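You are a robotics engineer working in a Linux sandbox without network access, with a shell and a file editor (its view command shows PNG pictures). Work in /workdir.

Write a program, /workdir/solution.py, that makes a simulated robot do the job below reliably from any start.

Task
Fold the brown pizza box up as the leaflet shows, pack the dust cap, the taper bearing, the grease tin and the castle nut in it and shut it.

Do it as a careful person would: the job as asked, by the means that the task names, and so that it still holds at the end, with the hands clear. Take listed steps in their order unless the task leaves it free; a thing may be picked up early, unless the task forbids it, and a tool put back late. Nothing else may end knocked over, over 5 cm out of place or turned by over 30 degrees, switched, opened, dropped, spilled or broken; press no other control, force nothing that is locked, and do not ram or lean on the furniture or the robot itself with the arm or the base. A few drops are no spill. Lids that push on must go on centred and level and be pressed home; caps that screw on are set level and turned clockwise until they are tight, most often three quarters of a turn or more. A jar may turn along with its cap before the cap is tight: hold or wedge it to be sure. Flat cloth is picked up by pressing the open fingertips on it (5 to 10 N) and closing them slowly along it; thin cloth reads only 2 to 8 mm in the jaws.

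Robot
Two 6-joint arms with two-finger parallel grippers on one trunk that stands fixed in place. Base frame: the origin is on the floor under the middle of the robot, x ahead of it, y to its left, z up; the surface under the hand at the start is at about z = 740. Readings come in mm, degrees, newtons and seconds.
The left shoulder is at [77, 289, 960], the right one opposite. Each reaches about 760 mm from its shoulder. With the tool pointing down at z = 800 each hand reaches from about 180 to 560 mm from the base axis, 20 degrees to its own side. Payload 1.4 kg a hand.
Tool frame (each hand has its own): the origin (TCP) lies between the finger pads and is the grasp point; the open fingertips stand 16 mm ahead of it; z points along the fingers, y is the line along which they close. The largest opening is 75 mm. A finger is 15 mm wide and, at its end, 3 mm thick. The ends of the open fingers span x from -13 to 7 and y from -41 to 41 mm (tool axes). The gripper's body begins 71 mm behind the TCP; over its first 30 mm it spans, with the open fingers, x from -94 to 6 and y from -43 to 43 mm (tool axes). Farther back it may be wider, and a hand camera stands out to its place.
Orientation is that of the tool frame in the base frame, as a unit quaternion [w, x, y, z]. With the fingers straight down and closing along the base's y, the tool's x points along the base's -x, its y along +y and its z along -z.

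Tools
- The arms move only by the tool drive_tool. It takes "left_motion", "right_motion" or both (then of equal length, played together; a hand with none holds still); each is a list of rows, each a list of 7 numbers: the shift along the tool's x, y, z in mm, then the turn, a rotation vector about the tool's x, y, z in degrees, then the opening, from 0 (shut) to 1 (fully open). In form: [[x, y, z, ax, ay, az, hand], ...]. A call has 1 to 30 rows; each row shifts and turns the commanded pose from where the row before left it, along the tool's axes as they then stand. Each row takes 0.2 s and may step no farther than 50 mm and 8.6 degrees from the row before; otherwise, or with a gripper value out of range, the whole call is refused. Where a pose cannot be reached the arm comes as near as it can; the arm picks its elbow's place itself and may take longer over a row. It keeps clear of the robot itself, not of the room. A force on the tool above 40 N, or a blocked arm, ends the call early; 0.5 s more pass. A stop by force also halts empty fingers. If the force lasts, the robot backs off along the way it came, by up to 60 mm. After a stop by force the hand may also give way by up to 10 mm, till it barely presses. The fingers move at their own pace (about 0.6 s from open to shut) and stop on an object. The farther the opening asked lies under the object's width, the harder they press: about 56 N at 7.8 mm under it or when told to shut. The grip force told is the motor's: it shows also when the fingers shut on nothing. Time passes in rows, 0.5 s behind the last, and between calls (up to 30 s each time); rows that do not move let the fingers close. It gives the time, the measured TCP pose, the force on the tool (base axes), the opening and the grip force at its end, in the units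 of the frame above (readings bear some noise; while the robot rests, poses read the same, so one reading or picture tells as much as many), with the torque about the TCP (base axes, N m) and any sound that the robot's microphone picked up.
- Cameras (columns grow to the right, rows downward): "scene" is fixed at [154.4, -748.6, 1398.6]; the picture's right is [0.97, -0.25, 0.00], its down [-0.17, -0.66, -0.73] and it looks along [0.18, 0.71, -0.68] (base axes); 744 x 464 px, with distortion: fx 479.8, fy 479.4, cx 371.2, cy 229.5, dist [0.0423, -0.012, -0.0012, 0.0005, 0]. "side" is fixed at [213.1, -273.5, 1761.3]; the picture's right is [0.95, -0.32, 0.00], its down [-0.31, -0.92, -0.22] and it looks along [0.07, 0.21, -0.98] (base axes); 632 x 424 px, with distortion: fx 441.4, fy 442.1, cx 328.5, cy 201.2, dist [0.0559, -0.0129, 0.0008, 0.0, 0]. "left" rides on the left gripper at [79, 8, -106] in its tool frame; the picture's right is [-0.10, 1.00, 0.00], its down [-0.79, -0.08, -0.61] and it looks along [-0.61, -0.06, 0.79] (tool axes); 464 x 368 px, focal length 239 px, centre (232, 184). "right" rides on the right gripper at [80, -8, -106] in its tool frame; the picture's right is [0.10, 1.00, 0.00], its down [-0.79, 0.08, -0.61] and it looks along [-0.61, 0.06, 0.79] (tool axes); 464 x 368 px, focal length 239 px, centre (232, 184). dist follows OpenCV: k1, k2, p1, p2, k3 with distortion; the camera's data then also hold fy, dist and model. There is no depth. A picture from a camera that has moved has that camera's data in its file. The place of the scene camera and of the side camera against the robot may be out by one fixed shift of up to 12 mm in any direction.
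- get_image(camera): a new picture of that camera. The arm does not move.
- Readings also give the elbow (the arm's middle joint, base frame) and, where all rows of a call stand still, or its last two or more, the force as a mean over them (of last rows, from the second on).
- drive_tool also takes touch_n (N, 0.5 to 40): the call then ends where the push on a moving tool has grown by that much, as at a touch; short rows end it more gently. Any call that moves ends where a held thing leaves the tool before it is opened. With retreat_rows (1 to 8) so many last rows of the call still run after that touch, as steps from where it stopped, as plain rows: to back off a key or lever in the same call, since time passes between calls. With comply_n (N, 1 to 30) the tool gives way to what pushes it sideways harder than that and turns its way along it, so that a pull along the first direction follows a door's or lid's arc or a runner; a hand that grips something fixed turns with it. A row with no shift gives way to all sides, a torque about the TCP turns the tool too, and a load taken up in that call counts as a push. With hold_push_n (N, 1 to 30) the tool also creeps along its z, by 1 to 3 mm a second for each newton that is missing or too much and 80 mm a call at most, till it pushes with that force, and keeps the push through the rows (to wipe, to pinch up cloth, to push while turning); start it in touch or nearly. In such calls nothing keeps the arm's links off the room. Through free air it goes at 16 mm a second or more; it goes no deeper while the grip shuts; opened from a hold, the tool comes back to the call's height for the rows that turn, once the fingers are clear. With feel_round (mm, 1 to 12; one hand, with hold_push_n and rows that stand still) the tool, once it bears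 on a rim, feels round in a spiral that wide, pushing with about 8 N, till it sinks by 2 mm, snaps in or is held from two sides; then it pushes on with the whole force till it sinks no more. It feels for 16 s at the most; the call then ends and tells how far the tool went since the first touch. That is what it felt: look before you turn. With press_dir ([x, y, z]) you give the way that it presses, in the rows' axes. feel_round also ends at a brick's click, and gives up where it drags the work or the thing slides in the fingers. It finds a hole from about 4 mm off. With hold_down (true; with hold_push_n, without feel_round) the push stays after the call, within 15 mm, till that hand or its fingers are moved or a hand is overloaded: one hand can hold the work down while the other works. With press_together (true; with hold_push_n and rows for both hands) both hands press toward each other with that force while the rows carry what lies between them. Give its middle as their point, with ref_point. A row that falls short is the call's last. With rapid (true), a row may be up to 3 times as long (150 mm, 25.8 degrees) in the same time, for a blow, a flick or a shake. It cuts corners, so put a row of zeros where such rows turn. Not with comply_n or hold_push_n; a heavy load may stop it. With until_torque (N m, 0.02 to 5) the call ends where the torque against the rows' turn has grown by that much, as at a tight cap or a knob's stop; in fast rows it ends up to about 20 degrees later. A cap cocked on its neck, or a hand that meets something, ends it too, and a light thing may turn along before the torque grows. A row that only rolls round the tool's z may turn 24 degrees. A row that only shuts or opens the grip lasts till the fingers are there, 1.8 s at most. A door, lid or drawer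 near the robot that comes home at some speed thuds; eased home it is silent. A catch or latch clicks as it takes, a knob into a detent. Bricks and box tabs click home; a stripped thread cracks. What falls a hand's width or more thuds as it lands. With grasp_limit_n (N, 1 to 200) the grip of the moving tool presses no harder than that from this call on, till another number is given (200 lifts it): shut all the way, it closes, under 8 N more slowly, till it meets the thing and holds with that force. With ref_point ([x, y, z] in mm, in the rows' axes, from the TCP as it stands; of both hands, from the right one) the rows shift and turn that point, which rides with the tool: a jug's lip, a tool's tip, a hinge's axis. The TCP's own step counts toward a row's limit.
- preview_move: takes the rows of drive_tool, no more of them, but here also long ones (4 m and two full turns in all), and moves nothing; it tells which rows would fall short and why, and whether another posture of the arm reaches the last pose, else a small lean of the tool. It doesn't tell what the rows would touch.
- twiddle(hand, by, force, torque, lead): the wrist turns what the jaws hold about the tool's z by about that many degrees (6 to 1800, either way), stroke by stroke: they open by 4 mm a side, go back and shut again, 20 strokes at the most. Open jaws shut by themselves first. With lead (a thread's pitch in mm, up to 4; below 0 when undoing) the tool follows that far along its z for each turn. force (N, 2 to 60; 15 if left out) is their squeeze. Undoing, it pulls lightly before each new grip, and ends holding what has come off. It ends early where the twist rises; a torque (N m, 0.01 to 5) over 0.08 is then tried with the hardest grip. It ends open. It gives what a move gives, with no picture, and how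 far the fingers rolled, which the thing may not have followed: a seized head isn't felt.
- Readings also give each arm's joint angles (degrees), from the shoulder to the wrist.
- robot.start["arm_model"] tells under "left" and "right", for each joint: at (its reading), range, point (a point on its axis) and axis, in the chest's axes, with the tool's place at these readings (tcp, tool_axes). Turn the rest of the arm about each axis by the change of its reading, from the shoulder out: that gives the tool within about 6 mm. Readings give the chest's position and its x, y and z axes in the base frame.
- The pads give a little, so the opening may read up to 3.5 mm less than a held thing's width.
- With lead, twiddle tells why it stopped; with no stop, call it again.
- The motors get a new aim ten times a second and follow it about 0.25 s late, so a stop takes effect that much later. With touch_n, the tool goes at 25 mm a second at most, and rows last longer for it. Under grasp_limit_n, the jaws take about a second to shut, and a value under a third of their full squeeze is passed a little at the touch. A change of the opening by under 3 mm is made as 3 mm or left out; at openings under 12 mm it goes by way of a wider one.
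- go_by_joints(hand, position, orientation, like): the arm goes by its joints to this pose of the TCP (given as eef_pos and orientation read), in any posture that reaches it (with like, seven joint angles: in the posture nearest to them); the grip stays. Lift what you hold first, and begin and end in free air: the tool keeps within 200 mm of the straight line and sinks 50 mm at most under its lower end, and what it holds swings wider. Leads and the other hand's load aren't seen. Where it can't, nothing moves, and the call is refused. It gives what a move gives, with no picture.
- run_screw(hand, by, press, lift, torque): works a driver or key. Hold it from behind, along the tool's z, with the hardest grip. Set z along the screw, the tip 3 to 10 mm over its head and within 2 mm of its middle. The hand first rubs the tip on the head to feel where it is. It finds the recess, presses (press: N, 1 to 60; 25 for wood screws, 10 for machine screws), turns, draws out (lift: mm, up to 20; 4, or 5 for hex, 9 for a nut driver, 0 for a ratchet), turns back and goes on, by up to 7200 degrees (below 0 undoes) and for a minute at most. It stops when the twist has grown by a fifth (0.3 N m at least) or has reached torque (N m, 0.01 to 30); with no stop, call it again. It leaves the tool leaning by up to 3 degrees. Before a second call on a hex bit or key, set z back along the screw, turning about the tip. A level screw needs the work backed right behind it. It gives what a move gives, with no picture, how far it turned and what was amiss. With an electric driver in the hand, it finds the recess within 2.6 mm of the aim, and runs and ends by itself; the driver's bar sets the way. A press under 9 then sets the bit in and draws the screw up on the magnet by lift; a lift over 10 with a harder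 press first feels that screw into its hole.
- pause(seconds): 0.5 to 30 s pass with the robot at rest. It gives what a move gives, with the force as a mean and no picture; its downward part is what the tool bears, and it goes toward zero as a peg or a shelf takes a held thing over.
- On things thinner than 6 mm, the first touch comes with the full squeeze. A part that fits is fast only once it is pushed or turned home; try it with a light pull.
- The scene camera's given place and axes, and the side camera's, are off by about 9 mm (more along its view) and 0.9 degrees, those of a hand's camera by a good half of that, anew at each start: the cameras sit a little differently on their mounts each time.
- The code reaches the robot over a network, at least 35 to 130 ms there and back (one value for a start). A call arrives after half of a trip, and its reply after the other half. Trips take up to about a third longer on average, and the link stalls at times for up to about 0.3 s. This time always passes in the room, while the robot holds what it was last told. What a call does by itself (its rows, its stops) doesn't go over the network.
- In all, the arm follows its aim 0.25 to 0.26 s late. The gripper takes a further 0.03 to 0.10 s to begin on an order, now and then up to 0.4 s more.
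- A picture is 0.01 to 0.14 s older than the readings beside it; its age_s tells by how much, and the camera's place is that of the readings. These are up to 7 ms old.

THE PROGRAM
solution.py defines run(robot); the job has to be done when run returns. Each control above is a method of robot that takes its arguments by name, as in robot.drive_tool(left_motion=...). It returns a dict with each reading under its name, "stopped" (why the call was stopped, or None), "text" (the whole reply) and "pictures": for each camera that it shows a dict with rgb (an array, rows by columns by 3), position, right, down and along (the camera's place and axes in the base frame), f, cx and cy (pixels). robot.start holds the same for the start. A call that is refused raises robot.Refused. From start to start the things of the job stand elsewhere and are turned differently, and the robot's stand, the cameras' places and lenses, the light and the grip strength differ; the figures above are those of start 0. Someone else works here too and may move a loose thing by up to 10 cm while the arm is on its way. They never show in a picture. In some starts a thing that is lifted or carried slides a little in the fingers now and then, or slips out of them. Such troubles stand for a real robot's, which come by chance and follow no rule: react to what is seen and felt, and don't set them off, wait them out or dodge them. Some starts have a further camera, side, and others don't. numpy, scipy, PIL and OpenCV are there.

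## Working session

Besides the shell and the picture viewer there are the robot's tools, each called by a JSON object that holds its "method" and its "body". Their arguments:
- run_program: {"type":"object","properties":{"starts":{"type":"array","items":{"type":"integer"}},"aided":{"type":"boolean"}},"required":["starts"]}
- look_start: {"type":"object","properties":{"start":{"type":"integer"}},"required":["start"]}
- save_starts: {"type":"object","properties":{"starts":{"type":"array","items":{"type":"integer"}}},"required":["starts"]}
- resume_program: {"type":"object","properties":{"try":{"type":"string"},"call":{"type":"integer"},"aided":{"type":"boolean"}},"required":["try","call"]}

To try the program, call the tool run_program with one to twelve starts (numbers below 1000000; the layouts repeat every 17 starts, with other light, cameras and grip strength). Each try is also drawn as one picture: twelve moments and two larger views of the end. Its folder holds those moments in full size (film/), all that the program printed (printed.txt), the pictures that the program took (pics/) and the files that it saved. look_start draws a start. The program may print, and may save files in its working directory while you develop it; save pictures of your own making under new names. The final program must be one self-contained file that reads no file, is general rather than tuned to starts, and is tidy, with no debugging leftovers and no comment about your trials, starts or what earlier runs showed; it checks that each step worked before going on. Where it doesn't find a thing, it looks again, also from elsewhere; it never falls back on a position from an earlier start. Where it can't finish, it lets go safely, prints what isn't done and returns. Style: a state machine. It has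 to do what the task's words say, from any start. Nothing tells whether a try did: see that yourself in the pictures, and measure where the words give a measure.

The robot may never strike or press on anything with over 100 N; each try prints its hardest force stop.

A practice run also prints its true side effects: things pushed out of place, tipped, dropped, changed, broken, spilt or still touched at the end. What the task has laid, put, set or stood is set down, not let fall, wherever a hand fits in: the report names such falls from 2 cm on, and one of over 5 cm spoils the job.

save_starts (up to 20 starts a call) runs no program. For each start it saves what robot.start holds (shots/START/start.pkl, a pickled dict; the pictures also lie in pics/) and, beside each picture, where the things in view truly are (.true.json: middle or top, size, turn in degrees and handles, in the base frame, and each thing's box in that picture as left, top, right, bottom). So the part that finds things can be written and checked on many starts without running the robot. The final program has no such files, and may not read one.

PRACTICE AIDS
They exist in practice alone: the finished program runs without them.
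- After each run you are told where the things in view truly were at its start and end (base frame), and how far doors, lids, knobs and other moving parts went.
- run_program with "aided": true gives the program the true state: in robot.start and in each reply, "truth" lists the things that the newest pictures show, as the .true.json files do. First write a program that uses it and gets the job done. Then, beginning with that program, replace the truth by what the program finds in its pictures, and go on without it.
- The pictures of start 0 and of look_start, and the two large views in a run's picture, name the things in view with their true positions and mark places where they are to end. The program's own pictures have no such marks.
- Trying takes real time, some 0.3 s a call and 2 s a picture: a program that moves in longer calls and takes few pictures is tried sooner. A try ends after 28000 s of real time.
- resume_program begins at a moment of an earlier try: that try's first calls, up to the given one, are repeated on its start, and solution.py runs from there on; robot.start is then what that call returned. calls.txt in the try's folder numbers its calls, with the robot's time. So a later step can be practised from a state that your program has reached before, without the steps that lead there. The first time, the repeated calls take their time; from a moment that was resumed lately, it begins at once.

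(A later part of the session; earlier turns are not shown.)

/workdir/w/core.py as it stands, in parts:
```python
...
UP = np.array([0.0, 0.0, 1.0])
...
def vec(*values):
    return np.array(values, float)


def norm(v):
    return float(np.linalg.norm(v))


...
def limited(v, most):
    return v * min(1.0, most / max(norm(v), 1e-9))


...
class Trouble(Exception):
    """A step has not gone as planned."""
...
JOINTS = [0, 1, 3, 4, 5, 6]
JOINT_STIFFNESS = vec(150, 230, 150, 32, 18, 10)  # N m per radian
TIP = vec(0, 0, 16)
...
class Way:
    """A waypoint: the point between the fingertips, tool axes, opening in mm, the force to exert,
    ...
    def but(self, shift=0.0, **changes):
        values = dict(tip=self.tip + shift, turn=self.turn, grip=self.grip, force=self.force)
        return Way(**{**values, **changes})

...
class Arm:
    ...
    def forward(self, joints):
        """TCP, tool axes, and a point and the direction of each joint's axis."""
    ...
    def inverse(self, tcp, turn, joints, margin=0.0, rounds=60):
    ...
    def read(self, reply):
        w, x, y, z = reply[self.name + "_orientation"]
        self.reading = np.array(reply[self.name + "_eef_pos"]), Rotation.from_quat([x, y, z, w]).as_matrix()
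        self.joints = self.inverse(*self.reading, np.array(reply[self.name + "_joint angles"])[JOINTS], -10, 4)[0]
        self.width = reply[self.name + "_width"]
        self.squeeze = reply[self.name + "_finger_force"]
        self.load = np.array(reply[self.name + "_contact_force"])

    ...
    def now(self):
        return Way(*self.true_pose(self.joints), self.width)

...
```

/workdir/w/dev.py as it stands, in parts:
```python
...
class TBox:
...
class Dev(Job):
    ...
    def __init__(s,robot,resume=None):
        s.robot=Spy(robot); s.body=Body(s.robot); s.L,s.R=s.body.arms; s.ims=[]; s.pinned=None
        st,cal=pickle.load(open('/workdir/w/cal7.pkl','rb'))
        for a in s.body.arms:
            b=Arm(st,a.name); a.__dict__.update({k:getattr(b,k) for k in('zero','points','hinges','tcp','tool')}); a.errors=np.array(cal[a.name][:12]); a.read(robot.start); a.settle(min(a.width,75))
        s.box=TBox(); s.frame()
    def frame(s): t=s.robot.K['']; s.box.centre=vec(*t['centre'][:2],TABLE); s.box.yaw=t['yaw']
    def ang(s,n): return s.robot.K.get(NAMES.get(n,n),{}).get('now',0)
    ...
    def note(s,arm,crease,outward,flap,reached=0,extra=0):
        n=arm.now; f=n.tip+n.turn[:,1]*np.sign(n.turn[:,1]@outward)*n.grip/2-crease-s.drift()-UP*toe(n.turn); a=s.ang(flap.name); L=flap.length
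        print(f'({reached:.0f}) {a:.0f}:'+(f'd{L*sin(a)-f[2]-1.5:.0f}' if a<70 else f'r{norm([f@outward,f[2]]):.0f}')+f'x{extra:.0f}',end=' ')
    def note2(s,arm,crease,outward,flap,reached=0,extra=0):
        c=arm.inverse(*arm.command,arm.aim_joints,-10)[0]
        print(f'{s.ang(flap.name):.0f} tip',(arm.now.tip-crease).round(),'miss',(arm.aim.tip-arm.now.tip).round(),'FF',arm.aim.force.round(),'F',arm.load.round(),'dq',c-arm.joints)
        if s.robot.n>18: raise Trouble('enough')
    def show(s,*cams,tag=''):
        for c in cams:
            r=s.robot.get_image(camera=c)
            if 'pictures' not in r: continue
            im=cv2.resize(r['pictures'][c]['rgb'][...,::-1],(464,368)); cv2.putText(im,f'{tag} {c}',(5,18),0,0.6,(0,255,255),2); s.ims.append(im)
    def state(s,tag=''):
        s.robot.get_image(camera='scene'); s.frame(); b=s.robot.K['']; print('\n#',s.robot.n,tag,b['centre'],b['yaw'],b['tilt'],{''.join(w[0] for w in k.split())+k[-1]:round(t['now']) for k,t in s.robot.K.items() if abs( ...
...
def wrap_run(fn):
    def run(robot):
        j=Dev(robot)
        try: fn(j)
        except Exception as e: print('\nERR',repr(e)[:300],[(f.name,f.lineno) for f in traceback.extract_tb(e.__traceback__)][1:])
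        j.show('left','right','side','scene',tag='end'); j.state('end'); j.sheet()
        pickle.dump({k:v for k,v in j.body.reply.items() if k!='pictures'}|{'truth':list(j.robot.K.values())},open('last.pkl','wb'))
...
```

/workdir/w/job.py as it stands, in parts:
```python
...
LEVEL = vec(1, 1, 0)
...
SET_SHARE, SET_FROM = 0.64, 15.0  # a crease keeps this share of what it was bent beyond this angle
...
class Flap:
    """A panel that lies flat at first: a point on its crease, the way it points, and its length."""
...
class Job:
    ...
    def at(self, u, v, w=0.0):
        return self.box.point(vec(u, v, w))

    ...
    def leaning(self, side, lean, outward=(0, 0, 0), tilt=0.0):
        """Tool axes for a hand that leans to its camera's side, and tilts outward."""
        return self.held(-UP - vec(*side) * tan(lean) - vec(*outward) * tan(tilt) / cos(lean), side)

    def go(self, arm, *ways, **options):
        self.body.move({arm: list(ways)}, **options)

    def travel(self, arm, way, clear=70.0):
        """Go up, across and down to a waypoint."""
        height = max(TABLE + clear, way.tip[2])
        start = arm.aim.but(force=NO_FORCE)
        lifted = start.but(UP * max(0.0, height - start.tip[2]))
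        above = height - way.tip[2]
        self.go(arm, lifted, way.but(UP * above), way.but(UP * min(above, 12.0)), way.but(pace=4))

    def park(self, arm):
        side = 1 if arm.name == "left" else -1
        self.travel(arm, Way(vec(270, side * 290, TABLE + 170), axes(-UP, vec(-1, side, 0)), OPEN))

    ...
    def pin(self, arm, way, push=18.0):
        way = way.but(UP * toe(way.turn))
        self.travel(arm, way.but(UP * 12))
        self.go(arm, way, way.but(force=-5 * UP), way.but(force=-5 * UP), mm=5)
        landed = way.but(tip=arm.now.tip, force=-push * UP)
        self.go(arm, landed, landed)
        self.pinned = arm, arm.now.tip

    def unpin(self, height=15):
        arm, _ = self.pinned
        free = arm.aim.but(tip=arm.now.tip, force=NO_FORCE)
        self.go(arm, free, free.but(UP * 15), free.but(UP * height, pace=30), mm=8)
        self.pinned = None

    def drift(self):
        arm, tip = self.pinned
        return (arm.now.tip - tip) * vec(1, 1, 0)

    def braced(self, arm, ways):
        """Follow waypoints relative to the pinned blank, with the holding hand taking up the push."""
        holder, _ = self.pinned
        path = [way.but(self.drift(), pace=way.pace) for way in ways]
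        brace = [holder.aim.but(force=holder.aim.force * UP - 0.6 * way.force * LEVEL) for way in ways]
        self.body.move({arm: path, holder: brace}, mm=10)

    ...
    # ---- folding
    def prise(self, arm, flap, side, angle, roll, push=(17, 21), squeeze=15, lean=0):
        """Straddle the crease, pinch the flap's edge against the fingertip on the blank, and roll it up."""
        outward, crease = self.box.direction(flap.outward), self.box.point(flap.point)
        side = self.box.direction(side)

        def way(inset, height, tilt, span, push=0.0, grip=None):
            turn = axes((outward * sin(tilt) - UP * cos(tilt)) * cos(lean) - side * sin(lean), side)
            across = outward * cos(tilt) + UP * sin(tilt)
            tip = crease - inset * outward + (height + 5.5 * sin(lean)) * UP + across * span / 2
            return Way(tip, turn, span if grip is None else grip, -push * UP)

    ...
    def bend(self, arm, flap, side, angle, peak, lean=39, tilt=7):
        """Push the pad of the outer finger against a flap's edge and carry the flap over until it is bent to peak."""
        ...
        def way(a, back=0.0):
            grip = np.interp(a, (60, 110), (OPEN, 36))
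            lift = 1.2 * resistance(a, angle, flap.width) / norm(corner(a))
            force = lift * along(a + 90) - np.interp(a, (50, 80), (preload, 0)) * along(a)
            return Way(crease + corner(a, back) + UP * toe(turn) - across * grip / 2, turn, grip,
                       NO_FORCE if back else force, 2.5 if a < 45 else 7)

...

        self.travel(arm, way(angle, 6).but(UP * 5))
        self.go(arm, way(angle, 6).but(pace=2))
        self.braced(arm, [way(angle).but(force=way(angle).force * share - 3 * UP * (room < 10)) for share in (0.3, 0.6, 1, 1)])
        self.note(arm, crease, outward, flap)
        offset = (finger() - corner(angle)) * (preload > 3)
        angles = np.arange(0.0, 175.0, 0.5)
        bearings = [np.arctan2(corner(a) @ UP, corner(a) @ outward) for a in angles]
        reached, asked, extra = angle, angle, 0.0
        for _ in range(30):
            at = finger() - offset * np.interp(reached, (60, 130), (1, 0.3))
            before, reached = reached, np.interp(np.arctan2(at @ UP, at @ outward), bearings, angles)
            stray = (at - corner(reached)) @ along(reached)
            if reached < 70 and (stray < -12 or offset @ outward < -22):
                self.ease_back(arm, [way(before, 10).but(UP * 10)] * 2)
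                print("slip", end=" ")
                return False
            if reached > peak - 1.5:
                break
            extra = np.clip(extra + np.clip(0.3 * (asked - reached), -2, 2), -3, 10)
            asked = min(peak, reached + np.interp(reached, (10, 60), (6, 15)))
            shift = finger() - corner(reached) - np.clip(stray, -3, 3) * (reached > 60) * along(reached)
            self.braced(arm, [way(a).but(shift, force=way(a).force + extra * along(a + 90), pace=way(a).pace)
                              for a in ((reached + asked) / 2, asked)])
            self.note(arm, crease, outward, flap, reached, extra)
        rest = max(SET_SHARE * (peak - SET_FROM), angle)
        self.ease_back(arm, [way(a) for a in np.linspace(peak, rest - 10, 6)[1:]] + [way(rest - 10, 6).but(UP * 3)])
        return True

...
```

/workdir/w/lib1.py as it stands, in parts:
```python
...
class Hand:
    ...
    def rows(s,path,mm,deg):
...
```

{"method": "resume_program", "body": {"try": "038_start7", "call": 67, "aided": true}}

```text
start 7: the program ran to its end; ended at 132 s after 27 calls; force stops 0; side effects: kit box is still touched; kit box right side is still touched; picture: runs/039_start7/film.png
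truly, at the start (base frame, mm): brown pizza box middle [433.0, -53.0, 741.0], turned 0.0 degrees; dust cap middle [291.0, -372.0, 749.0], turned -15.0 degrees; brown pizza box inside top [433.0, -51.0, 743.0], turned 0.0 degrees; taper bearing middle [398.0, -391.0, 749.0], turned -2.0 degrees; grease tin middle [548.0, 400.0, 749.0], turned -127.0 degrees; castle nut middle [306.0, 323.0, 749.0], turned 110.0 degrees; brown pizza box left front ear middle [323.0, -167.0, 741.0], turned to -0.0 degrees (shut 90.0, open 0.0); brown pizza box wall top middle [433.0, -196.0, 741.0], turned to -0.0 degrees (shut 90.0, open 0.0); brown pizza box front wall middle [433.0, -168.0, 741.0], turned to -0.0 degrees (shut 90.0, open 0.0); brown pizza box inner wall middle [432.0, -225.0, 741.0], turned to -0.0 degrees (shut 90.0, open 0.0); brown pizza box left side middle [323.0, -52.0, 741.0], turned to 0.0 degrees (shut 90.0, open 0.0); brown pizza box left back ear middle [324.0, 62.0, 741.0], turned to 0.0 degrees (shut 90.0, open 0.0); brown pizza box right front ear middle [542.0, -168.0, 741.0], turned to -0.0 degrees (shut 90.0, open 0.0); brown pizza box left lid wing middle [335.0, 175.0, 741.0], turned to 0.0 degrees (shut 90.0, open 0.0); brown pizza box back wall middle [434.0, 62.0, 741.0], turned to -0.0 degrees (shut 90.0, open 0.0); brown pizza box right side middle [543.0, -53.0, 741.0], turned to 0.0 degrees (shut 90.0, open 0.0)
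truly, at the end (base frame, mm): brown pizza box middle [388.0, -65.0, 741.0], turned -1.0 degrees; dust cap middle [291.0, -372.0, 749.0], turned -15.0 degrees; brown pizza box inside top [388.0, -63.0, 743.0], turned -1.0 degrees; taper bearing middle [398.0, -391.0, 749.0], turned -2.0 degrees; grease tin middle [548.0, 400.0, 749.0], turned -127.0 degrees; castle nut middle [306.0, 323.0, 749.0], turned 110.0 degrees; brown pizza box right side middle [494.0, -67.0, 755.0], turned to 30.7 degrees (shut 90.0, open 0.0); brown pizza box back wall middle [389.0, 50.0, 741.0], turned to 0.0 degrees (shut 90.0, open 0.0); brown pizza box right front ear middle [492.0, -182.0, 755.0], turned to 0.0 degrees (shut 90.0, open 0.0); brown pizza box left side middle [302.0, -64.0, 767.0], turned to 86.3 degrees (shut 90.0, open 0.0); brown pizza box left back ear middle [290.0, 47.0, 766.0], turned to -27.9 degrees (shut 90.0, open 0.0); brown pizza box front wall middle [386.0, -180.0, 742.0], turned to 0.7 degrees (shut 90.0, open 0.0); brown pizza box right back ear middle [495.0, 48.0, 755.0], turned to 0.9 degrees (shut 90.0, open 0.0); brown pizza box wall top middle [386.0, -209.0, 742.0], turned to -0.0 degrees (shut 90.0, open 0.0); brown pizza box lid middle [391.0, 159.0, 742.0], turned to -0.0 degrees (shut 90.0, open 0.0); brown pizza box inner wall middle [385.0, -237.0, 742.0], turned to -0.0 degrees (shut 90.0, open 0.0)
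truly, parts that move: brown pizza box left front ear turns from 90 (shut) to 0 (open) degrees: -0 at the start, -27.9 to -0 on the way, -27.9 at the end; brown pizza box wall top turns from 90 (shut) to 0 (open) degrees: -0 at the start, -0 to -0 on the way, -0 at the end; brown pizza box front wall turns from 90 (shut) to 0 (open) degrees: -0 at the start, -0 to 2.2 on the way, 0.7 at the end; brown pizza box inner wall turns from 90 (shut) to 0 (open) degrees: -0 at the start, -0 to -0 on the way, -0 at the end; brown pizza box left side turns from 90 (shut) to 0 (open) degrees: 0 at the start, 0 to 88.7 on the way, 86.3 at the end; brown pizza box left back ear turns from 90 (shut) to 0 (open) degrees: 0 at the start, -27.9 to 0 on the way, -27.9 at the end; brown pizza box right front ear turns from 90 (shut) to 0 (open) degrees: -0 at the start, -0 to -0 on the way, 0 at the end; brown pizza box left lid wing turns from 90 (shut) to 0 (open) degrees: 0 at the start, 0 to 0 on the way, 0 at the end
16 tip [ 8. -2.  6.] miss [2. 1. 6.] FF [-8.  0. -3.] F [ 9. -3.  6.] dq [ 0.4  1.  -0.7  5.1 -1.3  1.4]
16 tip [ 8. -2.  6.] miss [-2.  0.  6.] FF [-8.  0. -2.] F [11. -2.  4.] dq [ 0.5  0.8 -0.3  5.9 -1.4  1.5]
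17 tip [ 8. -2.  6.] miss [-2. -0.  6.] FF [-9.  0. -1.] F [11. -2.  2.] dq [ 0.4  0.5  0.   6.  -2.2  1.6]
18 tip [ 8. -1.  7.] miss [-2. -0.  5.] FF [-10.   0.   1.] F [11. -2.  0.] dq [ 0.4  0.1  0.7  5.5 -2.7  1.9]
19 tip [ 7. -1.  8.] miss [-2. -1.  5.] FF [-11.   0.   3.] F [12. -2. -2.] dq [ 0.6  0.5 -0.3  7.1 -3.2  1.8]
25 tip [ 5.  1. 12.] miss [-0. -1.  2.] FF [-12.   0.   4.] F [ 6. -4.  0.] dq [ 0.5  0.3  0.5  6.4 -3.8  1.8]
31 tip [ 2.  2. 15.] miss [-1. -1.  3.] FF [-13.   0.   5.] F [12. -3. -0.] dq [ 0.7  0.7 -0.4  8.3 -4.   2.2]
38 tip [-2.  4. 19.] miss [ 0. -3.  4.] FF [-15.   0.   5.] F [13. -3.  0.] dq [ 0.7  0.5  0.1  8.7 -4.4  2.1]
51 tip [-12.   9.  20.] miss [ 4. -5.  6.] FF [-16.   0.   4.] F [11. -2.  2.] dq [ 0.5  0.4  0.3  9.2 -4.2  2. ]
slip 
# 19 far side [388.0, -65.0, 741.0] -1.0 0 {'rse': 31, 'lfer': -28, 'lse': 86, 'lber': -28}
31 tip [ 4. -1. 19.] miss [2. 1. 5.] FF [-5.  0. -3.] F [4. 0. 1.] dq [ 0.3  0.3  0.3  2.3 -0.5  1.1]

ERR Trouble('enough') [('run', 17), ('stand', 10), ('bend', 176), ('note2', 39)]

# 27 end [388.0, -65.0, 741.0] -1.0 0 {'rse': 31, 'lfer': -28, 'lse': 86, 'lber': -28}
```

```bash
cd /workdir; python3 - <<'E'
s=open('/workdir/w/dev.py').read()
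s=s.replace("        s.box=TBox(); s.frame()",'''        s.box=TBox(); s.frame(); s.rows=[]; om=s.body.move
        def move(paths,**k):
            om(paths,**k); r=s.body.reply
            for a in paths: s.rows.append(dict(arm=a.name,cmd=a.inverse(*a.command,a.aim_joints,-10)[0],q=a.joints,F=a.load,M=np.array(r.get(a.name+'_moment',[0,0,0])),ff=a.aim.force,aim=a.aim_joints))
        s.body.move=move''')
s=s.replace("        j.show('left','right','side','scene',tag='end')","        pickle.dump(j.rows,open('rows.pkl','wb')); j.show('left','right','side','scene',tag='end')")
s=s.replace("        if s.robot.n>18: raise Trouble('enough')\n","")
open('/workdir/w/dev.py','w').write(s)
E
cat > solution.py <<'E'
import sys; sys.path.insert(0,'/workdir/w')
from dev import *
F=(0,-1,0); B=(0,1,0)
@wrap_run
def run(j):
    L,R=j.L,j.R; j.park(L); rng=np.random.default_rng(0)
    for u in (-120,70):
      for lam in (39,):
        w=Way(j.at(u,-30,3),j.leaning(F,lam),0)
        for k in range(6):
            j.travel(R,w.but(UP*40+rng.uniform(-15,15,3)),clear=40)
        j.pin(R,w,14); w=R.aim
        for f in [(6,0,-14),(-6,0,-14),(0,6,-14),(0,-6,-14),(0,0,-8),(0,0,-20),(-6,3,-18),(6,-3,-18),(0,0,-14)]:
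            j.go(R,*[w.but(force=vec(*f))]*2)
        j.unpin(50)
E
```

```text
(no output)
```

{"method": "run_program", "body": {"starts": [7], "aided": true}}

```text
start 7: the program ran to its end; ended at 64 s after 44 calls; force stops 0; side effects: none; picture: runs/040_start7/film.png
truly, at the start (base frame, mm): brown pizza box middle [433.0, -53.0, 741.0], turned 0.0 degrees; dust cap middle [291.0, -372.0, 749.0], turned -15.0 degrees; brown pizza box inside top [433.0, -51.0, 743.0], turned 0.0 degrees; taper bearing middle [398.0, -391.0, 749.0], turned -2.0 degrees; grease tin middle [548.0, 400.0, 749.0], turned -127.0 degrees; castle nut middle [306.0, 323.0, 749.0], turned 110.0 degrees; brown pizza box left front ear middle [323.0, -167.0, 741.0], turned to -0.0 degrees (shut 90.0, open 0.0); brown pizza box wall top middle [433.0, -196.0, 741.0], turned to -0.0 degrees (shut 90.0, open 0.0); brown pizza box front wall middle [433.0, -168.0, 741.0], turned to -0.0 degrees (shut 90.0, open 0.0); brown pizza box inner wall middle [432.0, -225.0, 741.0], turned to -0.0 degrees (shut 90.0, open 0.0); brown pizza box left side middle [323.0, -52.0, 741.0], turned to 0.0 degrees (shut 90.0, open 0.0); brown pizza box left back ear middle [324.0, 62.0, 741.0], turned to 0.0 degrees (shut 90.0, open 0.0); brown pizza box right front ear middle [542.0, -168.0, 741.0], turned to -0.0 degrees (shut 90.0, open 0.0); brown pizza box left lid wing middle [335.0, 175.0, 741.0], turned to 0.0 degrees (shut 90.0, open 0.0); brown pizza box back wall middle [434.0, 62.0, 741.0], turned to -0.0 degrees (shut 90.0, open 0.0); brown pizza box right side middle [543.0, -53.0, 741.0], turned to 0.0 degrees (shut 90.0, open 0.0)
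truly, at the end (base frame, mm): brown pizza box middle [434.0, -48.0, 742.0], turned 0.0 degrees; dust cap middle [291.0, -372.0, 749.0], turned -15.0 degrees; brown pizza box inside top [434.0, -47.0, 743.0], turned 0.0 degrees; taper bearing middle [398.0, -391.0, 749.0], turned -2.0 degrees; grease tin middle [548.0, 400.0, 749.0], turned -127.0 degrees; castle nut middle [306.0, 323.0, 749.0], turned 110.0 degrees; brown pizza box right side middle [544.0, -49.0, 742.0], turned to 0.0 degrees (shut 90.0, open 0.0); brown pizza box right front ear middle [543.0, -164.0, 742.0], turned to 0.0 degrees (shut 90.0, open 0.0); brown pizza box front wall middle [434.0, -163.0, 742.0], turned to 0.0 degrees (shut 90.0, open 0.0); brown pizza box wall top middle [433.0, -192.0, 742.0], turned to -0.0 degrees (shut 90.0, open 0.0); brown pizza box inner wall middle [433.0, -221.0, 742.0], turned to -0.0 degrees (shut 90.0, open 0.0); brown pizza box right back ear middle [544.0, 66.0, 742.0], turned to 0.0 degrees (shut 90.0, open 0.0); brown pizza box back wall middle [434.0, 66.0, 741.0], turned to -0.0 degrees (shut 90.0, open 0.0); box leaflet middle [693.0, -141.0, 873.0], turned -91.0 degrees; brown pizza box left side middle [324.0, -48.0, 742.0], turned to 0.0 degrees (shut 90.0, open 0.0); brown pizza box left front ear middle [324.0, -163.0, 742.0], turned to 0.5 degrees (shut 90.0, open 0.0)
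truly, parts that move: brown pizza box left front ear turns from 90 (shut) to 0 (open) degrees: -0 at the start, -0 to 0.5 on the way, 0.5 at the end; brown pizza box wall top turns from 90 (shut) to 0 (open) degrees: -0 at the start, -0 to -0 on the way, -0 at the end; brown pizza box front wall turns from 90 (shut) to 0 (open) degrees: -0 at the start, -0 to -0 on the way, 0 at the end; brown pizza box inner wall turns from 90 (shut) to 0 (open) degrees: -0 at the start, -0 to -0 on the way, -0 at the end; brown pizza box left side turns from 90 (shut) to 0 (open) degrees: 0 at the start, -0.1 to 0 on the way, 0 at the end; brown pizza box left back ear turns from 90 (shut) to 0 (open) degrees: 0 at the start, 0 to 0 on the way, 0 at the end; brown pizza box right front ear turns from 90 (shut) to 0 (open) degrees: -0 at the start, -0 to -0 on the way, 0 at the end; brown pizza box left lid wing turns from 90 (shut) to 0 (open) degrees: 0 at the start, 0 to 0 on the way, 0 at the end

# 44 end [434.0, -48.0, 742.0] 0.0 0 {}
```

```bash
cd /workdir; cat > w/kfit2.py <<'E'
import sys,pickle; sys.path.insert(0,'/workdir/w')
from dev import *
np.set_printoptions(precision=2)
st,cal=pickle.load(open('/workdir/w/cal7.pkl','rb')); a=Arm(st,'right')
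rows=[r for f in sys.argv[1:] for r in pickle.load(open(f,'rb')) if r['arm']=='right']
T=[];D=[];fr=[]
for r in rows:
    tcp,R,P,A=a.forward(r['q']); J=np.cross(A,tcp-P)/1000
    T.append(-(J@r['F']+A@r['M'])); D.append(r['cmd']-r['q']); fr.append(norm(r['ff'])==0)
T,D,fr=map(np.array,(T,D,fr))
for i in range(6):
    c=np.linalg.lstsq(np.c_[np.radians(D[:,i]),np.ones(len(D))],T[:,i],rcond=None)[0]; res=T[:,i]-c[0]*np.radians(D[:,i])-c[1]
    print(i+1,'K',c.round(2),'res',res.std().round(2),'free dq',D[fr,i].mean().round(2),D[fr,i].std().round(2),'free tau',T[fr,i].mean().round(2),T[fr,i].std().round(2))
for r,t,d in list(zip(rows,T,D))[-22:]:
    print(r['ff'],'F',r['F'].round(),'dq',d.round(1),'tau',t.round(1),'q-aim',(r['q']-r['aim']).round(1))
E
python3 w/kfit2.py runs/040_start7/rows.pkl
```

```text
1 K [224.22   0.1 ] res 0.8 free dq -0.02 0.11 free tau 0.15 0.36
2 K [362.45   0.82] res 1.66 free dq -0.04 0.34 free tau 0.02 0.47
3 K [156.56   0.66] res 1.66 free dq 0.06 0.46 free tau 0.11 0.65
4 K [13.02 -0.17] res 0.46 free dq -0.07 0.31 free tau 0.05 0.5
5 K [14.32 -0.02] res 0.18 free dq -0.13 0.38 free tau -0.08 0.17
6 K [8.25 0.08] res 0.13 free dq 0.05 0.24 free tau 0.0 0.12
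[  6.  -3. -18.] F [-7.  1. 18.] dq [-0.3  0.6  0.4  0.4  7.6 -2.2] tau [-1.7  4.6  0.9 -0.4  1.8 -0.1] q-aim [-0.4  0.5  0.  -1.2 -0.3  0.1]
[  0.   0. -14.] F [-3. -3. 14.] dq [ 0.1  0.7  0.5  2.3  3.7 -0.5] tau [ 0.2  3.5  0.9 -0.1  0.8  0. ] q-aim [-0.1  0.4  0.5 -1.5 -0.4  0. ]
[0. 0. 0.] F [ 0. -1. -3.] dq [ 0.1 -0.3 -0.   0.2  0.6  0.3] tau [ 0.2 -0.7 -0.4  0.  -0.2  0.1] q-aim [-0.1  0.3  0.  -0.2 -0.6 -0.3]
[0. 0. 0.] F [ 3.  0. -0.] dq [-0.   0.1  0.1 -0.2 -0.3 -0.1] tau [ 0.4  0.3  0.7  0.5 -0.2  0. ] q-aim [ 0.  -0.1 -0.1  0.2  0.3  0.1]
[0. 0. 0.] F [ 3. -0. -1.] dq [-0.2 -0.3  0.2 -0.  -0.1  0.1] tau [ 0.8 -0.1  0.6  0.6 -0.3  0.2] q-aim [ 0.2  0.3 -0.2  0.   0.1 -0.1]
[0. 0. 0.] F [-5. -1.  1.] dq [-0.2 -0.1  0.4 -0.  -0.5 -0.3] tau [-0.4 -0.5 -1.4 -1.2  0.1 -0.3] q-aim [ 0.2  0.1 -0.4  0.   0.5  0.3]
[0. 0. 0.] F [-2. -0.  0.] dq [-0.1  0.4 -0.4  0.3 -0.3  0.1] tau [-0.2 -0.1 -0.5 -0.5  0.  -0.1] q-aim [ 0.1 -0.4  0.4 -0.3  0.3 -0.1]
[0. 0. 0.] F [-1.  0.  1.] dq [-0.1  0.3 -0.3 -0.  -0.4  0.1] tau [-0.2  0.4  0.  -0.2  0.  -0.1] q-aim [ 0.1 -0.3  0.3  0.   0.4 -0.1]
[0. 0. 0.] F [ 2. -1.  0.] dq [ 0.   0.1  0.  -0.2 -0.3  0.3] tau [ 0.7  0.3  0.4  0.3 -0.2  0.1] q-aim [-0.  -0.1 -0.   0.2  0.3 -0.3]
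[0. 0. 0.] F [ 0. -1.  1.] dq [-0.1  0.3  0.  -0.3 -0.3  0.2] tau [ 0.3  0.5  0.3 -0.  -0.  -0. ] q-aim [ 0.1 -0.3 -0.   0.3  0.3 -0.2]
[ 0.  0. -5.] F [-0. -2.  9.] dq [-0.2  0.8 -0.2  0.4  0.9 -0.1] tau [0.7 4.1 2.  0.  0.3 0. ] q-aim [ 0.2 -0.2  0.6 -0.3  0.4 -0.1]
[  0.   0. -14.] F [-4. -6. 25.] dq [ 0.1  1.6  0.6  0.9  3.5 -0.4] tau [ 1.7 10.9  4.6 -0.3  0.9  0.1] q-aim [-0.1  0.   0.6 -0.7  0.  -0.1]
[  6.   0. -14.] F [-8. -2. 17.] dq [-0.1  1.2  0.1 -1.6  4.8 -1.8] tau [-0.8  6.3  1.4 -1.4  1.3 -0.2] q-aim [-0.4  0.1  0.3 -0.6 -0.2 -0.2]
[ -6.   0. -14.] F [ 1. -8. 26.] dq [0.6 1.5 1.2 2.9 2.9 0.6] tau [ 3.6 12.2  6.1  0.4  0.6  0.3] q-aim [-0.1  0.4  0.9 -0.2 -0.4  0.4]
[  0.   6. -14.] F [ -1. -11.  24.] dq [ 0.9  1.2  0.9 -0.1  1.3 -0.6] tau [ 4.4 10.4  4.5 -0.3  0.1  0.1] q-aim [ 0.1  0.3  0.1 -0.4 -0.8  0.2]
[  0.  -6. -14.] F [-2.  0. 23.] dq [-0.1  1.1  1.4  1.3  7.9 -0.4] tau [-0.6 10.7  5.2  0.2  1.9  0.1] q-aim [-0.9  0.6  0.1 -0.4 -1.4 -0.1]
[ 0.  0. -8.] F [-4. -4. 13.] dq [ 0.1  0.4  1.3 -0.   2.7 -0.3] tau [ 1.1  5.3  1.6 -0.8  0.6 -0. ] q-aim [-0.1  0.5 -0.5  0.2 -0.7  0.1]
[  0.   0. -20.] F [-1. -3. 27.] dq [ 0.2  1.6  1.3  0.8  5.6 -0.6] tau [ 1.2 12.5  6.1  0.3  1.4  0.2] q-aim [-0.2  0.7  0.5 -0.4 -0.6 -0. ]
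[ -6.   3. -18.] F [ 3. -9. 27.] dq [0.7 2.  1.  3.1 2.1 0.7] tau [ 4.3 12.9  6.9  0.8  0.4  0.4] q-aim [ 0.3  0.4  1.3 -0.6 -0.1  0.3]
[  6.  -3. -18.] F [-5.  1. 24.] dq [-0.2  1.3  0.7 -0.9  8.2 -1.9] tau [-1.2 10.6  4.5 -0.4  2.1 -0.1] q-aim [-0.8  0.4  0.3 -0.9 -1.1 -0.2]
[  0.   0. -14.] F [ 0. -4. 22.] dq [ 0.3  1.5  0.4  1.5  4.8 -0.3] tau [ 2.  10.2  5.1  0.4  1.   0.2] q-aim [-0.3  0.1  0.9 -1.2 -1.3 -0.2]
[0. 0. 0.] F [ 1.  0. -3.] dq [-0.  -1.   1.5 -0.6  0.4 -0. ] tau [-0.  -1.  -0.3  0.2 -0.1  0.1] q-aim [ 0.   1.  -1.5  0.6 -0.4  0. ]
```

```bash
cd /workdir; cat >> w/kfit2.py <<'E'
print('---')
idx=np.where(~fr)[0]; seqs=np.split(idx,np.where(np.diff(idx)>1)[0]+1)
for i in range(6):
    d=np.concatenate([np.radians(D[s,i]-D[s,i].mean()) for s in seqs]); t=np.concatenate([T[s,i]-T[s,i].mean() for s in seqs])
    print(i+1,(d@t/(d@d)).round(1),(t@t/(d@t)).round(1))
for r,t,d in list(zip(rows,T,D))[7:19]:
    print(r['ff'],'F',r['F'].round(),r['M'],'dq',d.round(1),'tau',t.round(1))
E
python3 w/kfit2.py runs/040_start7/rows.pkl | sed -n '/---/,$p'
```

```text
---
1 249.7 302.0
2 351.3 495.9
3 139.4 381.5
4 20.6 24.4
5 14.1 14.8
6 10.4 14.4
[ 0.  0. -5.] F [-3. -1.  7.] [ 0.   -0.18 -0.01] dq [-0.1  0.3  0.4 -0.1  0.7 -0.3] tau [-0.4  1.5 -0.2 -0.4  0.5 -0.1]
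[  0.   0. -14.] F [-2. -3. 20.] [ 0.07 -0.36 -0.01] dq [ 0.2  0.9  0.4  1.7  3.3 -0.7] tau [0.5 5.6 2.3 0.2 0.9 0. ]
[  6.   0. -14.] F [-9. -1. 16.] [ 0.11 -0.29 -0.01] dq [ 0.1  0.4  0.2 -1.5  5.3 -1.8] tau [-1.3  3.2 -0.7 -1.2  1.5 -0.3]
[ -6.   0. -14.] F [ 1. -9. 26.] [ 0.2  -0.61  0.09] dq [0.6 0.9 0.8 3.9 1.8 1.1] tau [2.3 7.5 3.6 0.7 0.3 0.4]
[  0.   6. -14.] F [-3. -7. 16.] [ 0.1  -0.33  0.01] dq [ 0.5  0.6  0.1  1.   1.2 -0.3] tau [ 1.   4.   0.5 -0.5  0.4 -0. ]
[  0.  -6. -14.] F [-2.  1. 21.] [ 0.13 -0.49  0.04] dq [-0.2  0.9  0.4  4.1  6.2 -0.6] tau [-0.6  6.2  3.2  0.8  1.5  0.1]
[ 0.  0. -8.] F [-4. -1. 10.] [ 0.1  -0.26  0.  ] dq [ 0.3  0.2  0.4  1.6  2.5 -0.3] tau [-0.5  2.4  0.1 -0.4  0.8 -0.1]
[  0.   0. -20.] F [-3. -3. 24.] [ 0.13 -0.54  0.01] dq [ 0.2  0.8  0.7  2.8  5.2 -0.6] tau [0.1 6.7 2.8 0.4 1.4 0.1]
[ -6.   3. -18.] F [ 2. -8. 26.] [ 0.18 -0.62  0.11] dq [0.7 0.6 1.3 3.6 1.6 1. ] tau [2.3 7.5 3.7 0.8 0.3 0.4]
[  6.  -3. -18.] F [-7.  1. 18.] [ 0.13 -0.44  0.05] dq [-0.3  0.6  0.4  0.4  7.6 -2.2] tau [-1.7  4.6  0.9 -0.4  1.8 -0.1]
[  0.   0. -14.] F [-3. -3. 14.] [ 0.23 -0.28  0.05] dq [ 0.1  0.7  0.5  2.3  3.7 -0.5] tau [ 0.2  3.5  0.9 -0.1  0.8  0. ]
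[0. 0. 0.] F [ 0. -1. -3.] [ 0.08 -0.03  0.03] dq [ 0.1 -0.3 -0.   0.2  0.6  0.3] tau [ 0.2 -0.7 -0.4  0.  -0.2  0.1]
```

```bash
cd /workdir
sed -i 's/vec(150, 230, 150, 32, 18, 10)/vec(250, 380, 240, 22, 14.5, 11)/' w/core.py
python3 - <<'E'
s=open('/workdir/w/job.py').read()
a=s.index("            extra = np.clip(extra"); b=s.index("        rest = max(SET_SHARE * (peak - SET_FROM), angle)")
s=s[:a]+'''            step = min(peak - reached, np.interp(reached, (10, 60), (6, 14)))
            shift = arm.aim.tip - self.drift() - way(reached).tip
            shift -= np.clip(0.5 * stray, -2, 2) * (reached > 60) * along(reached)
            self.braced(arm, [way(a).but(limited(shift, 25), pace=way(a).pace) for a in (reached + step / 2, reached + step)])
            self.note(arm, crease, outward, flap, reached, norm(shift))
'''+s[b:]
s=s.replace("reached, asked, extra = angle, angle, 0.0","reached = angle\n        arm.aim = arm.aim.but(offset * LEVEL)")
s=s.replace("push=(17, 21)","push=(20, 24)")
open('/workdir/w/job.py','w').write(s)
E
cat > solution.py <<'E'
import sys; sys.path.insert(0,'/workdir/w')
from dev import *
from exp import *
@wrap_run
def run(j):
    L,R=j.L,j.R; j.show('scene'); j.frame()
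    stand(j,'far side',1); j.park(L); j.park(R)
E
cat > w/exp.py <<'E'
from dev import *
F=(0,-1,0); B=(0,1,0)
def stand(j,name,s):
    L,R=j.L,j.R; f=Flap(name,(84*s,-20),(s,0),51,172); peak=153
    j.travel(R,Way(j.at(100*s,-40,85),j.leaning(F,39),75))
    j.pin(L,Way(j.at(-10*s,45,3),j.leaning(B,39),70),24)
    for k in range(3):
        j.frame(); j.pinned=(L,L.now.tip); a=j.ang(name)
        ok=j.bend(R,f,F,a,peak); j.go(R,R.aim.but(UP*50+vec(0,-50,0))); j.show('right','side',tag=name); j.state(name)
        if ok and j.ang(name)>84: break
        if ok: peak+=(87-j.ang(name))/.64
    j.unpin(70)
E
```

```text
(no output)
```

{"method": "resume_program", "body": {"try": "038_start7", "call": 67, "aided": true}}

```text
start 7: the program ran to its end; ended at 176 s after 65 calls; force stops 0; side effects: none; picture: runs/041_start7/film.png
truly, at the start (base frame, mm): brown pizza box middle [433.0, -53.0, 741.0], turned 0.0 degrees; dust cap middle [291.0, -372.0, 749.0], turned -15.0 degrees; brown pizza box inside top [433.0, -51.0, 743.0], turned 0.0 degrees; taper bearing middle [398.0, -391.0, 749.0], turned -2.0 degrees; grease tin middle [548.0, 400.0, 749.0], turned -127.0 degrees; castle nut middle [306.0, 323.0, 749.0], turned 110.0 degrees; brown pizza box left front ear middle [323.0, -167.0, 741.0], turned to -0.0 degrees (shut 90.0, open 0.0); brown pizza box wall top middle [433.0, -196.0, 741.0], turned to -0.0 degrees (shut 90.0, open 0.0); brown pizza box front wall middle [433.0, -168.0, 741.0], turned to -0.0 degrees (shut 90.0, open 0.0); brown pizza box inner wall middle [432.0, -225.0, 741.0], turned to -0.0 degrees (shut 90.0, open 0.0); brown pizza box left side middle [323.0, -52.0, 741.0], turned to 0.0 degrees (shut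 90.0, open 0.0); brown pizza box left back ear middle [324.0, 62.0, 741.0], turned to 0.0 degrees (shut 90.0, open 0.0); brown pizza box right front ear middle [542.0, -168.0, 741.0], turned to -0.0 degrees (shut 90.0, open 0.0); brown pizza box left lid wing middle [335.0, 175.0, 741.0], turned to 0.0 degrees (shut 90.0, open 0.0); brown pizza box back wall middle [434.0, 62.0, 741.0], turned to -0.0 degrees (shut 90.0, open 0.0); brown pizza box right side middle [543.0, -53.0, 741.0], turned to 0.0 degrees (shut 90.0, open 0.0)
truly, at the end (base frame, mm): brown pizza box middle [381.0, -67.0, 742.0], turned -4.0 degrees; dust cap middle [291.0, -372.0, 749.0], turned -15.0 degrees; brown pizza box inside top [381.0, -65.0, 743.0], turned -4.0 degrees; taper bearing middle [398.0, -391.0, 749.0], turned -2.0 degrees; grease tin middle [548.0, 400.0, 749.0], turned -127.0 degrees; castle nut middle [306.0, 323.0, 749.0], turned 110.0 degrees; brown pizza box left front ear middle [273.0, -171.0, 766.0], turned to -27.9 degrees (shut 90.0, open 0.0); brown pizza box inner wall middle [368.0, -239.0, 742.0], turned to -0.0 degrees (shut 90.0, open 0.0); brown pizza box wall top middle [370.0, -210.0, 742.0], turned to -0.0 degrees (shut 90.0, open 0.0); brown pizza box left lid wing middle [299.0, 168.0, 742.0], turned to 0.0 degrees (shut 90.0, open 0.0); brown pizza box lid flap middle [406.0, 261.0, 741.0], turned to 0.0 degrees (shut 90.0, open 0.0); brown pizza box front wall middle [372.0, -181.0, 742.0], turned to 0.1 degrees (shut 90.0, open 0.0); brown pizza box lid middle [398.0, 157.0, 741.0], turned to -0.0 degrees (shut 90.0, open 0.0); brown pizza box right front ear middle [461.0, -188.0, 766.0], turned to -2.7 degrees (shut 90.0, open 0.0); brown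 pizza box left side middle [295.0, -60.0, 767.0], turned to 86.3 degrees (shut 90.0, open 0.0); brown pizza box left back ear middle [290.0, 51.0, 766.0], turned to -27.9 degrees (shut 90.0, open 0.0)
truly, parts that move: brown pizza box left front ear turns from 90 (shut) to 0 (open) degrees: -0 at the start, -27.9 to -0 on the way, -27.9 at the end; brown pizza box wall top turns from 90 (shut) to 0 (open) degrees: -0 at the start, -0 to -0 on the way, -0 at the end; brown pizza box front wall turns from 90 (shut) to 0 (open) degrees: -0 at the start, -0 to 0.7 on the way, 0.1 at the end; brown pizza box inner wall turns from 90 (shut) to 0 (open) degrees: -0 at the start, -0 to -0 on the way, -0 at the end; brown pizza box left side turns from 90 (shut) to 0 (open) degrees: 0 at the start, 0 to 86.3 on the way, 86.3 at the end; brown pizza box left back ear turns from 90 (shut) to 0 (open) degrees: 0 at the start, -27.9 to 0 on the way, -27.9 at the end; brown pizza box right front ear turns from 90 (shut) to 0 (open) degrees: -0 at the start, -15.6 to -0 on the way, -2.7 at the end; brown pizza box left lid wing turns from 90 (shut) to 0 (open) degrees: 0 at the start, 0 to 0 on the way, 0 at the end
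(0) 17:d14x0 (17) 21:d14x8 (21) 28:d14x9 (28) 38:d14x9 (38) 47:d13x9 (48) 61:d13x9 (62) 83:r36x8 (83) 101:r38x4 (103) 127:r41x3 (128) 136:r40x7 (139) 137:r32x5 (143) 140:r32x2 (148) 142:r33x7 
# 25 far side [387.0, -65.0, 741.0] -1.0 0 {'rse': 79, 'lfer': -28, 'lse': 86, 'rber': -2, 'rfer': -2, 'lber': -28}
(0) 79:r38x0 (78) 97:r38x1 (98) 121:r42x3 (124) 137:r42x9 (141) 137:r30x12 (145) 138:r26x5 (150) 138:r17x3 (162) 137:r17x4 (163) 137:r18x7 
# 41 far side [387.0, -65.0, 741.0] -1.0 0 {'rse': 80, 'lfer': -28, 'lse': 86, 'rber': -2, 'rfer': -2, 'lber': -28}
(0) 80:r37x0 (79) 95:r38x1 (97) 117:r41x3 (121) 136:r42x8 (140) 137:r30x11 (145) 138:r28x5 (150) 139:r22x2 (157) 136:r13x7 (172) 98:r4x7 slip 
# 57 far side [380.0, -67.0, 741.0] -4.0 0 {'rse': 81, 'lfer': -28, 'lse': 86, 'rber': -3, 'rfer': -3, 'lber': -28}

# 65 end [381.0, -67.0, 742.0] -4.0 0 {'rse': 81, 'lfer': -28, 'lse': 86, 'rber': -3, 'rfer': -3, 'lber': -28}
```

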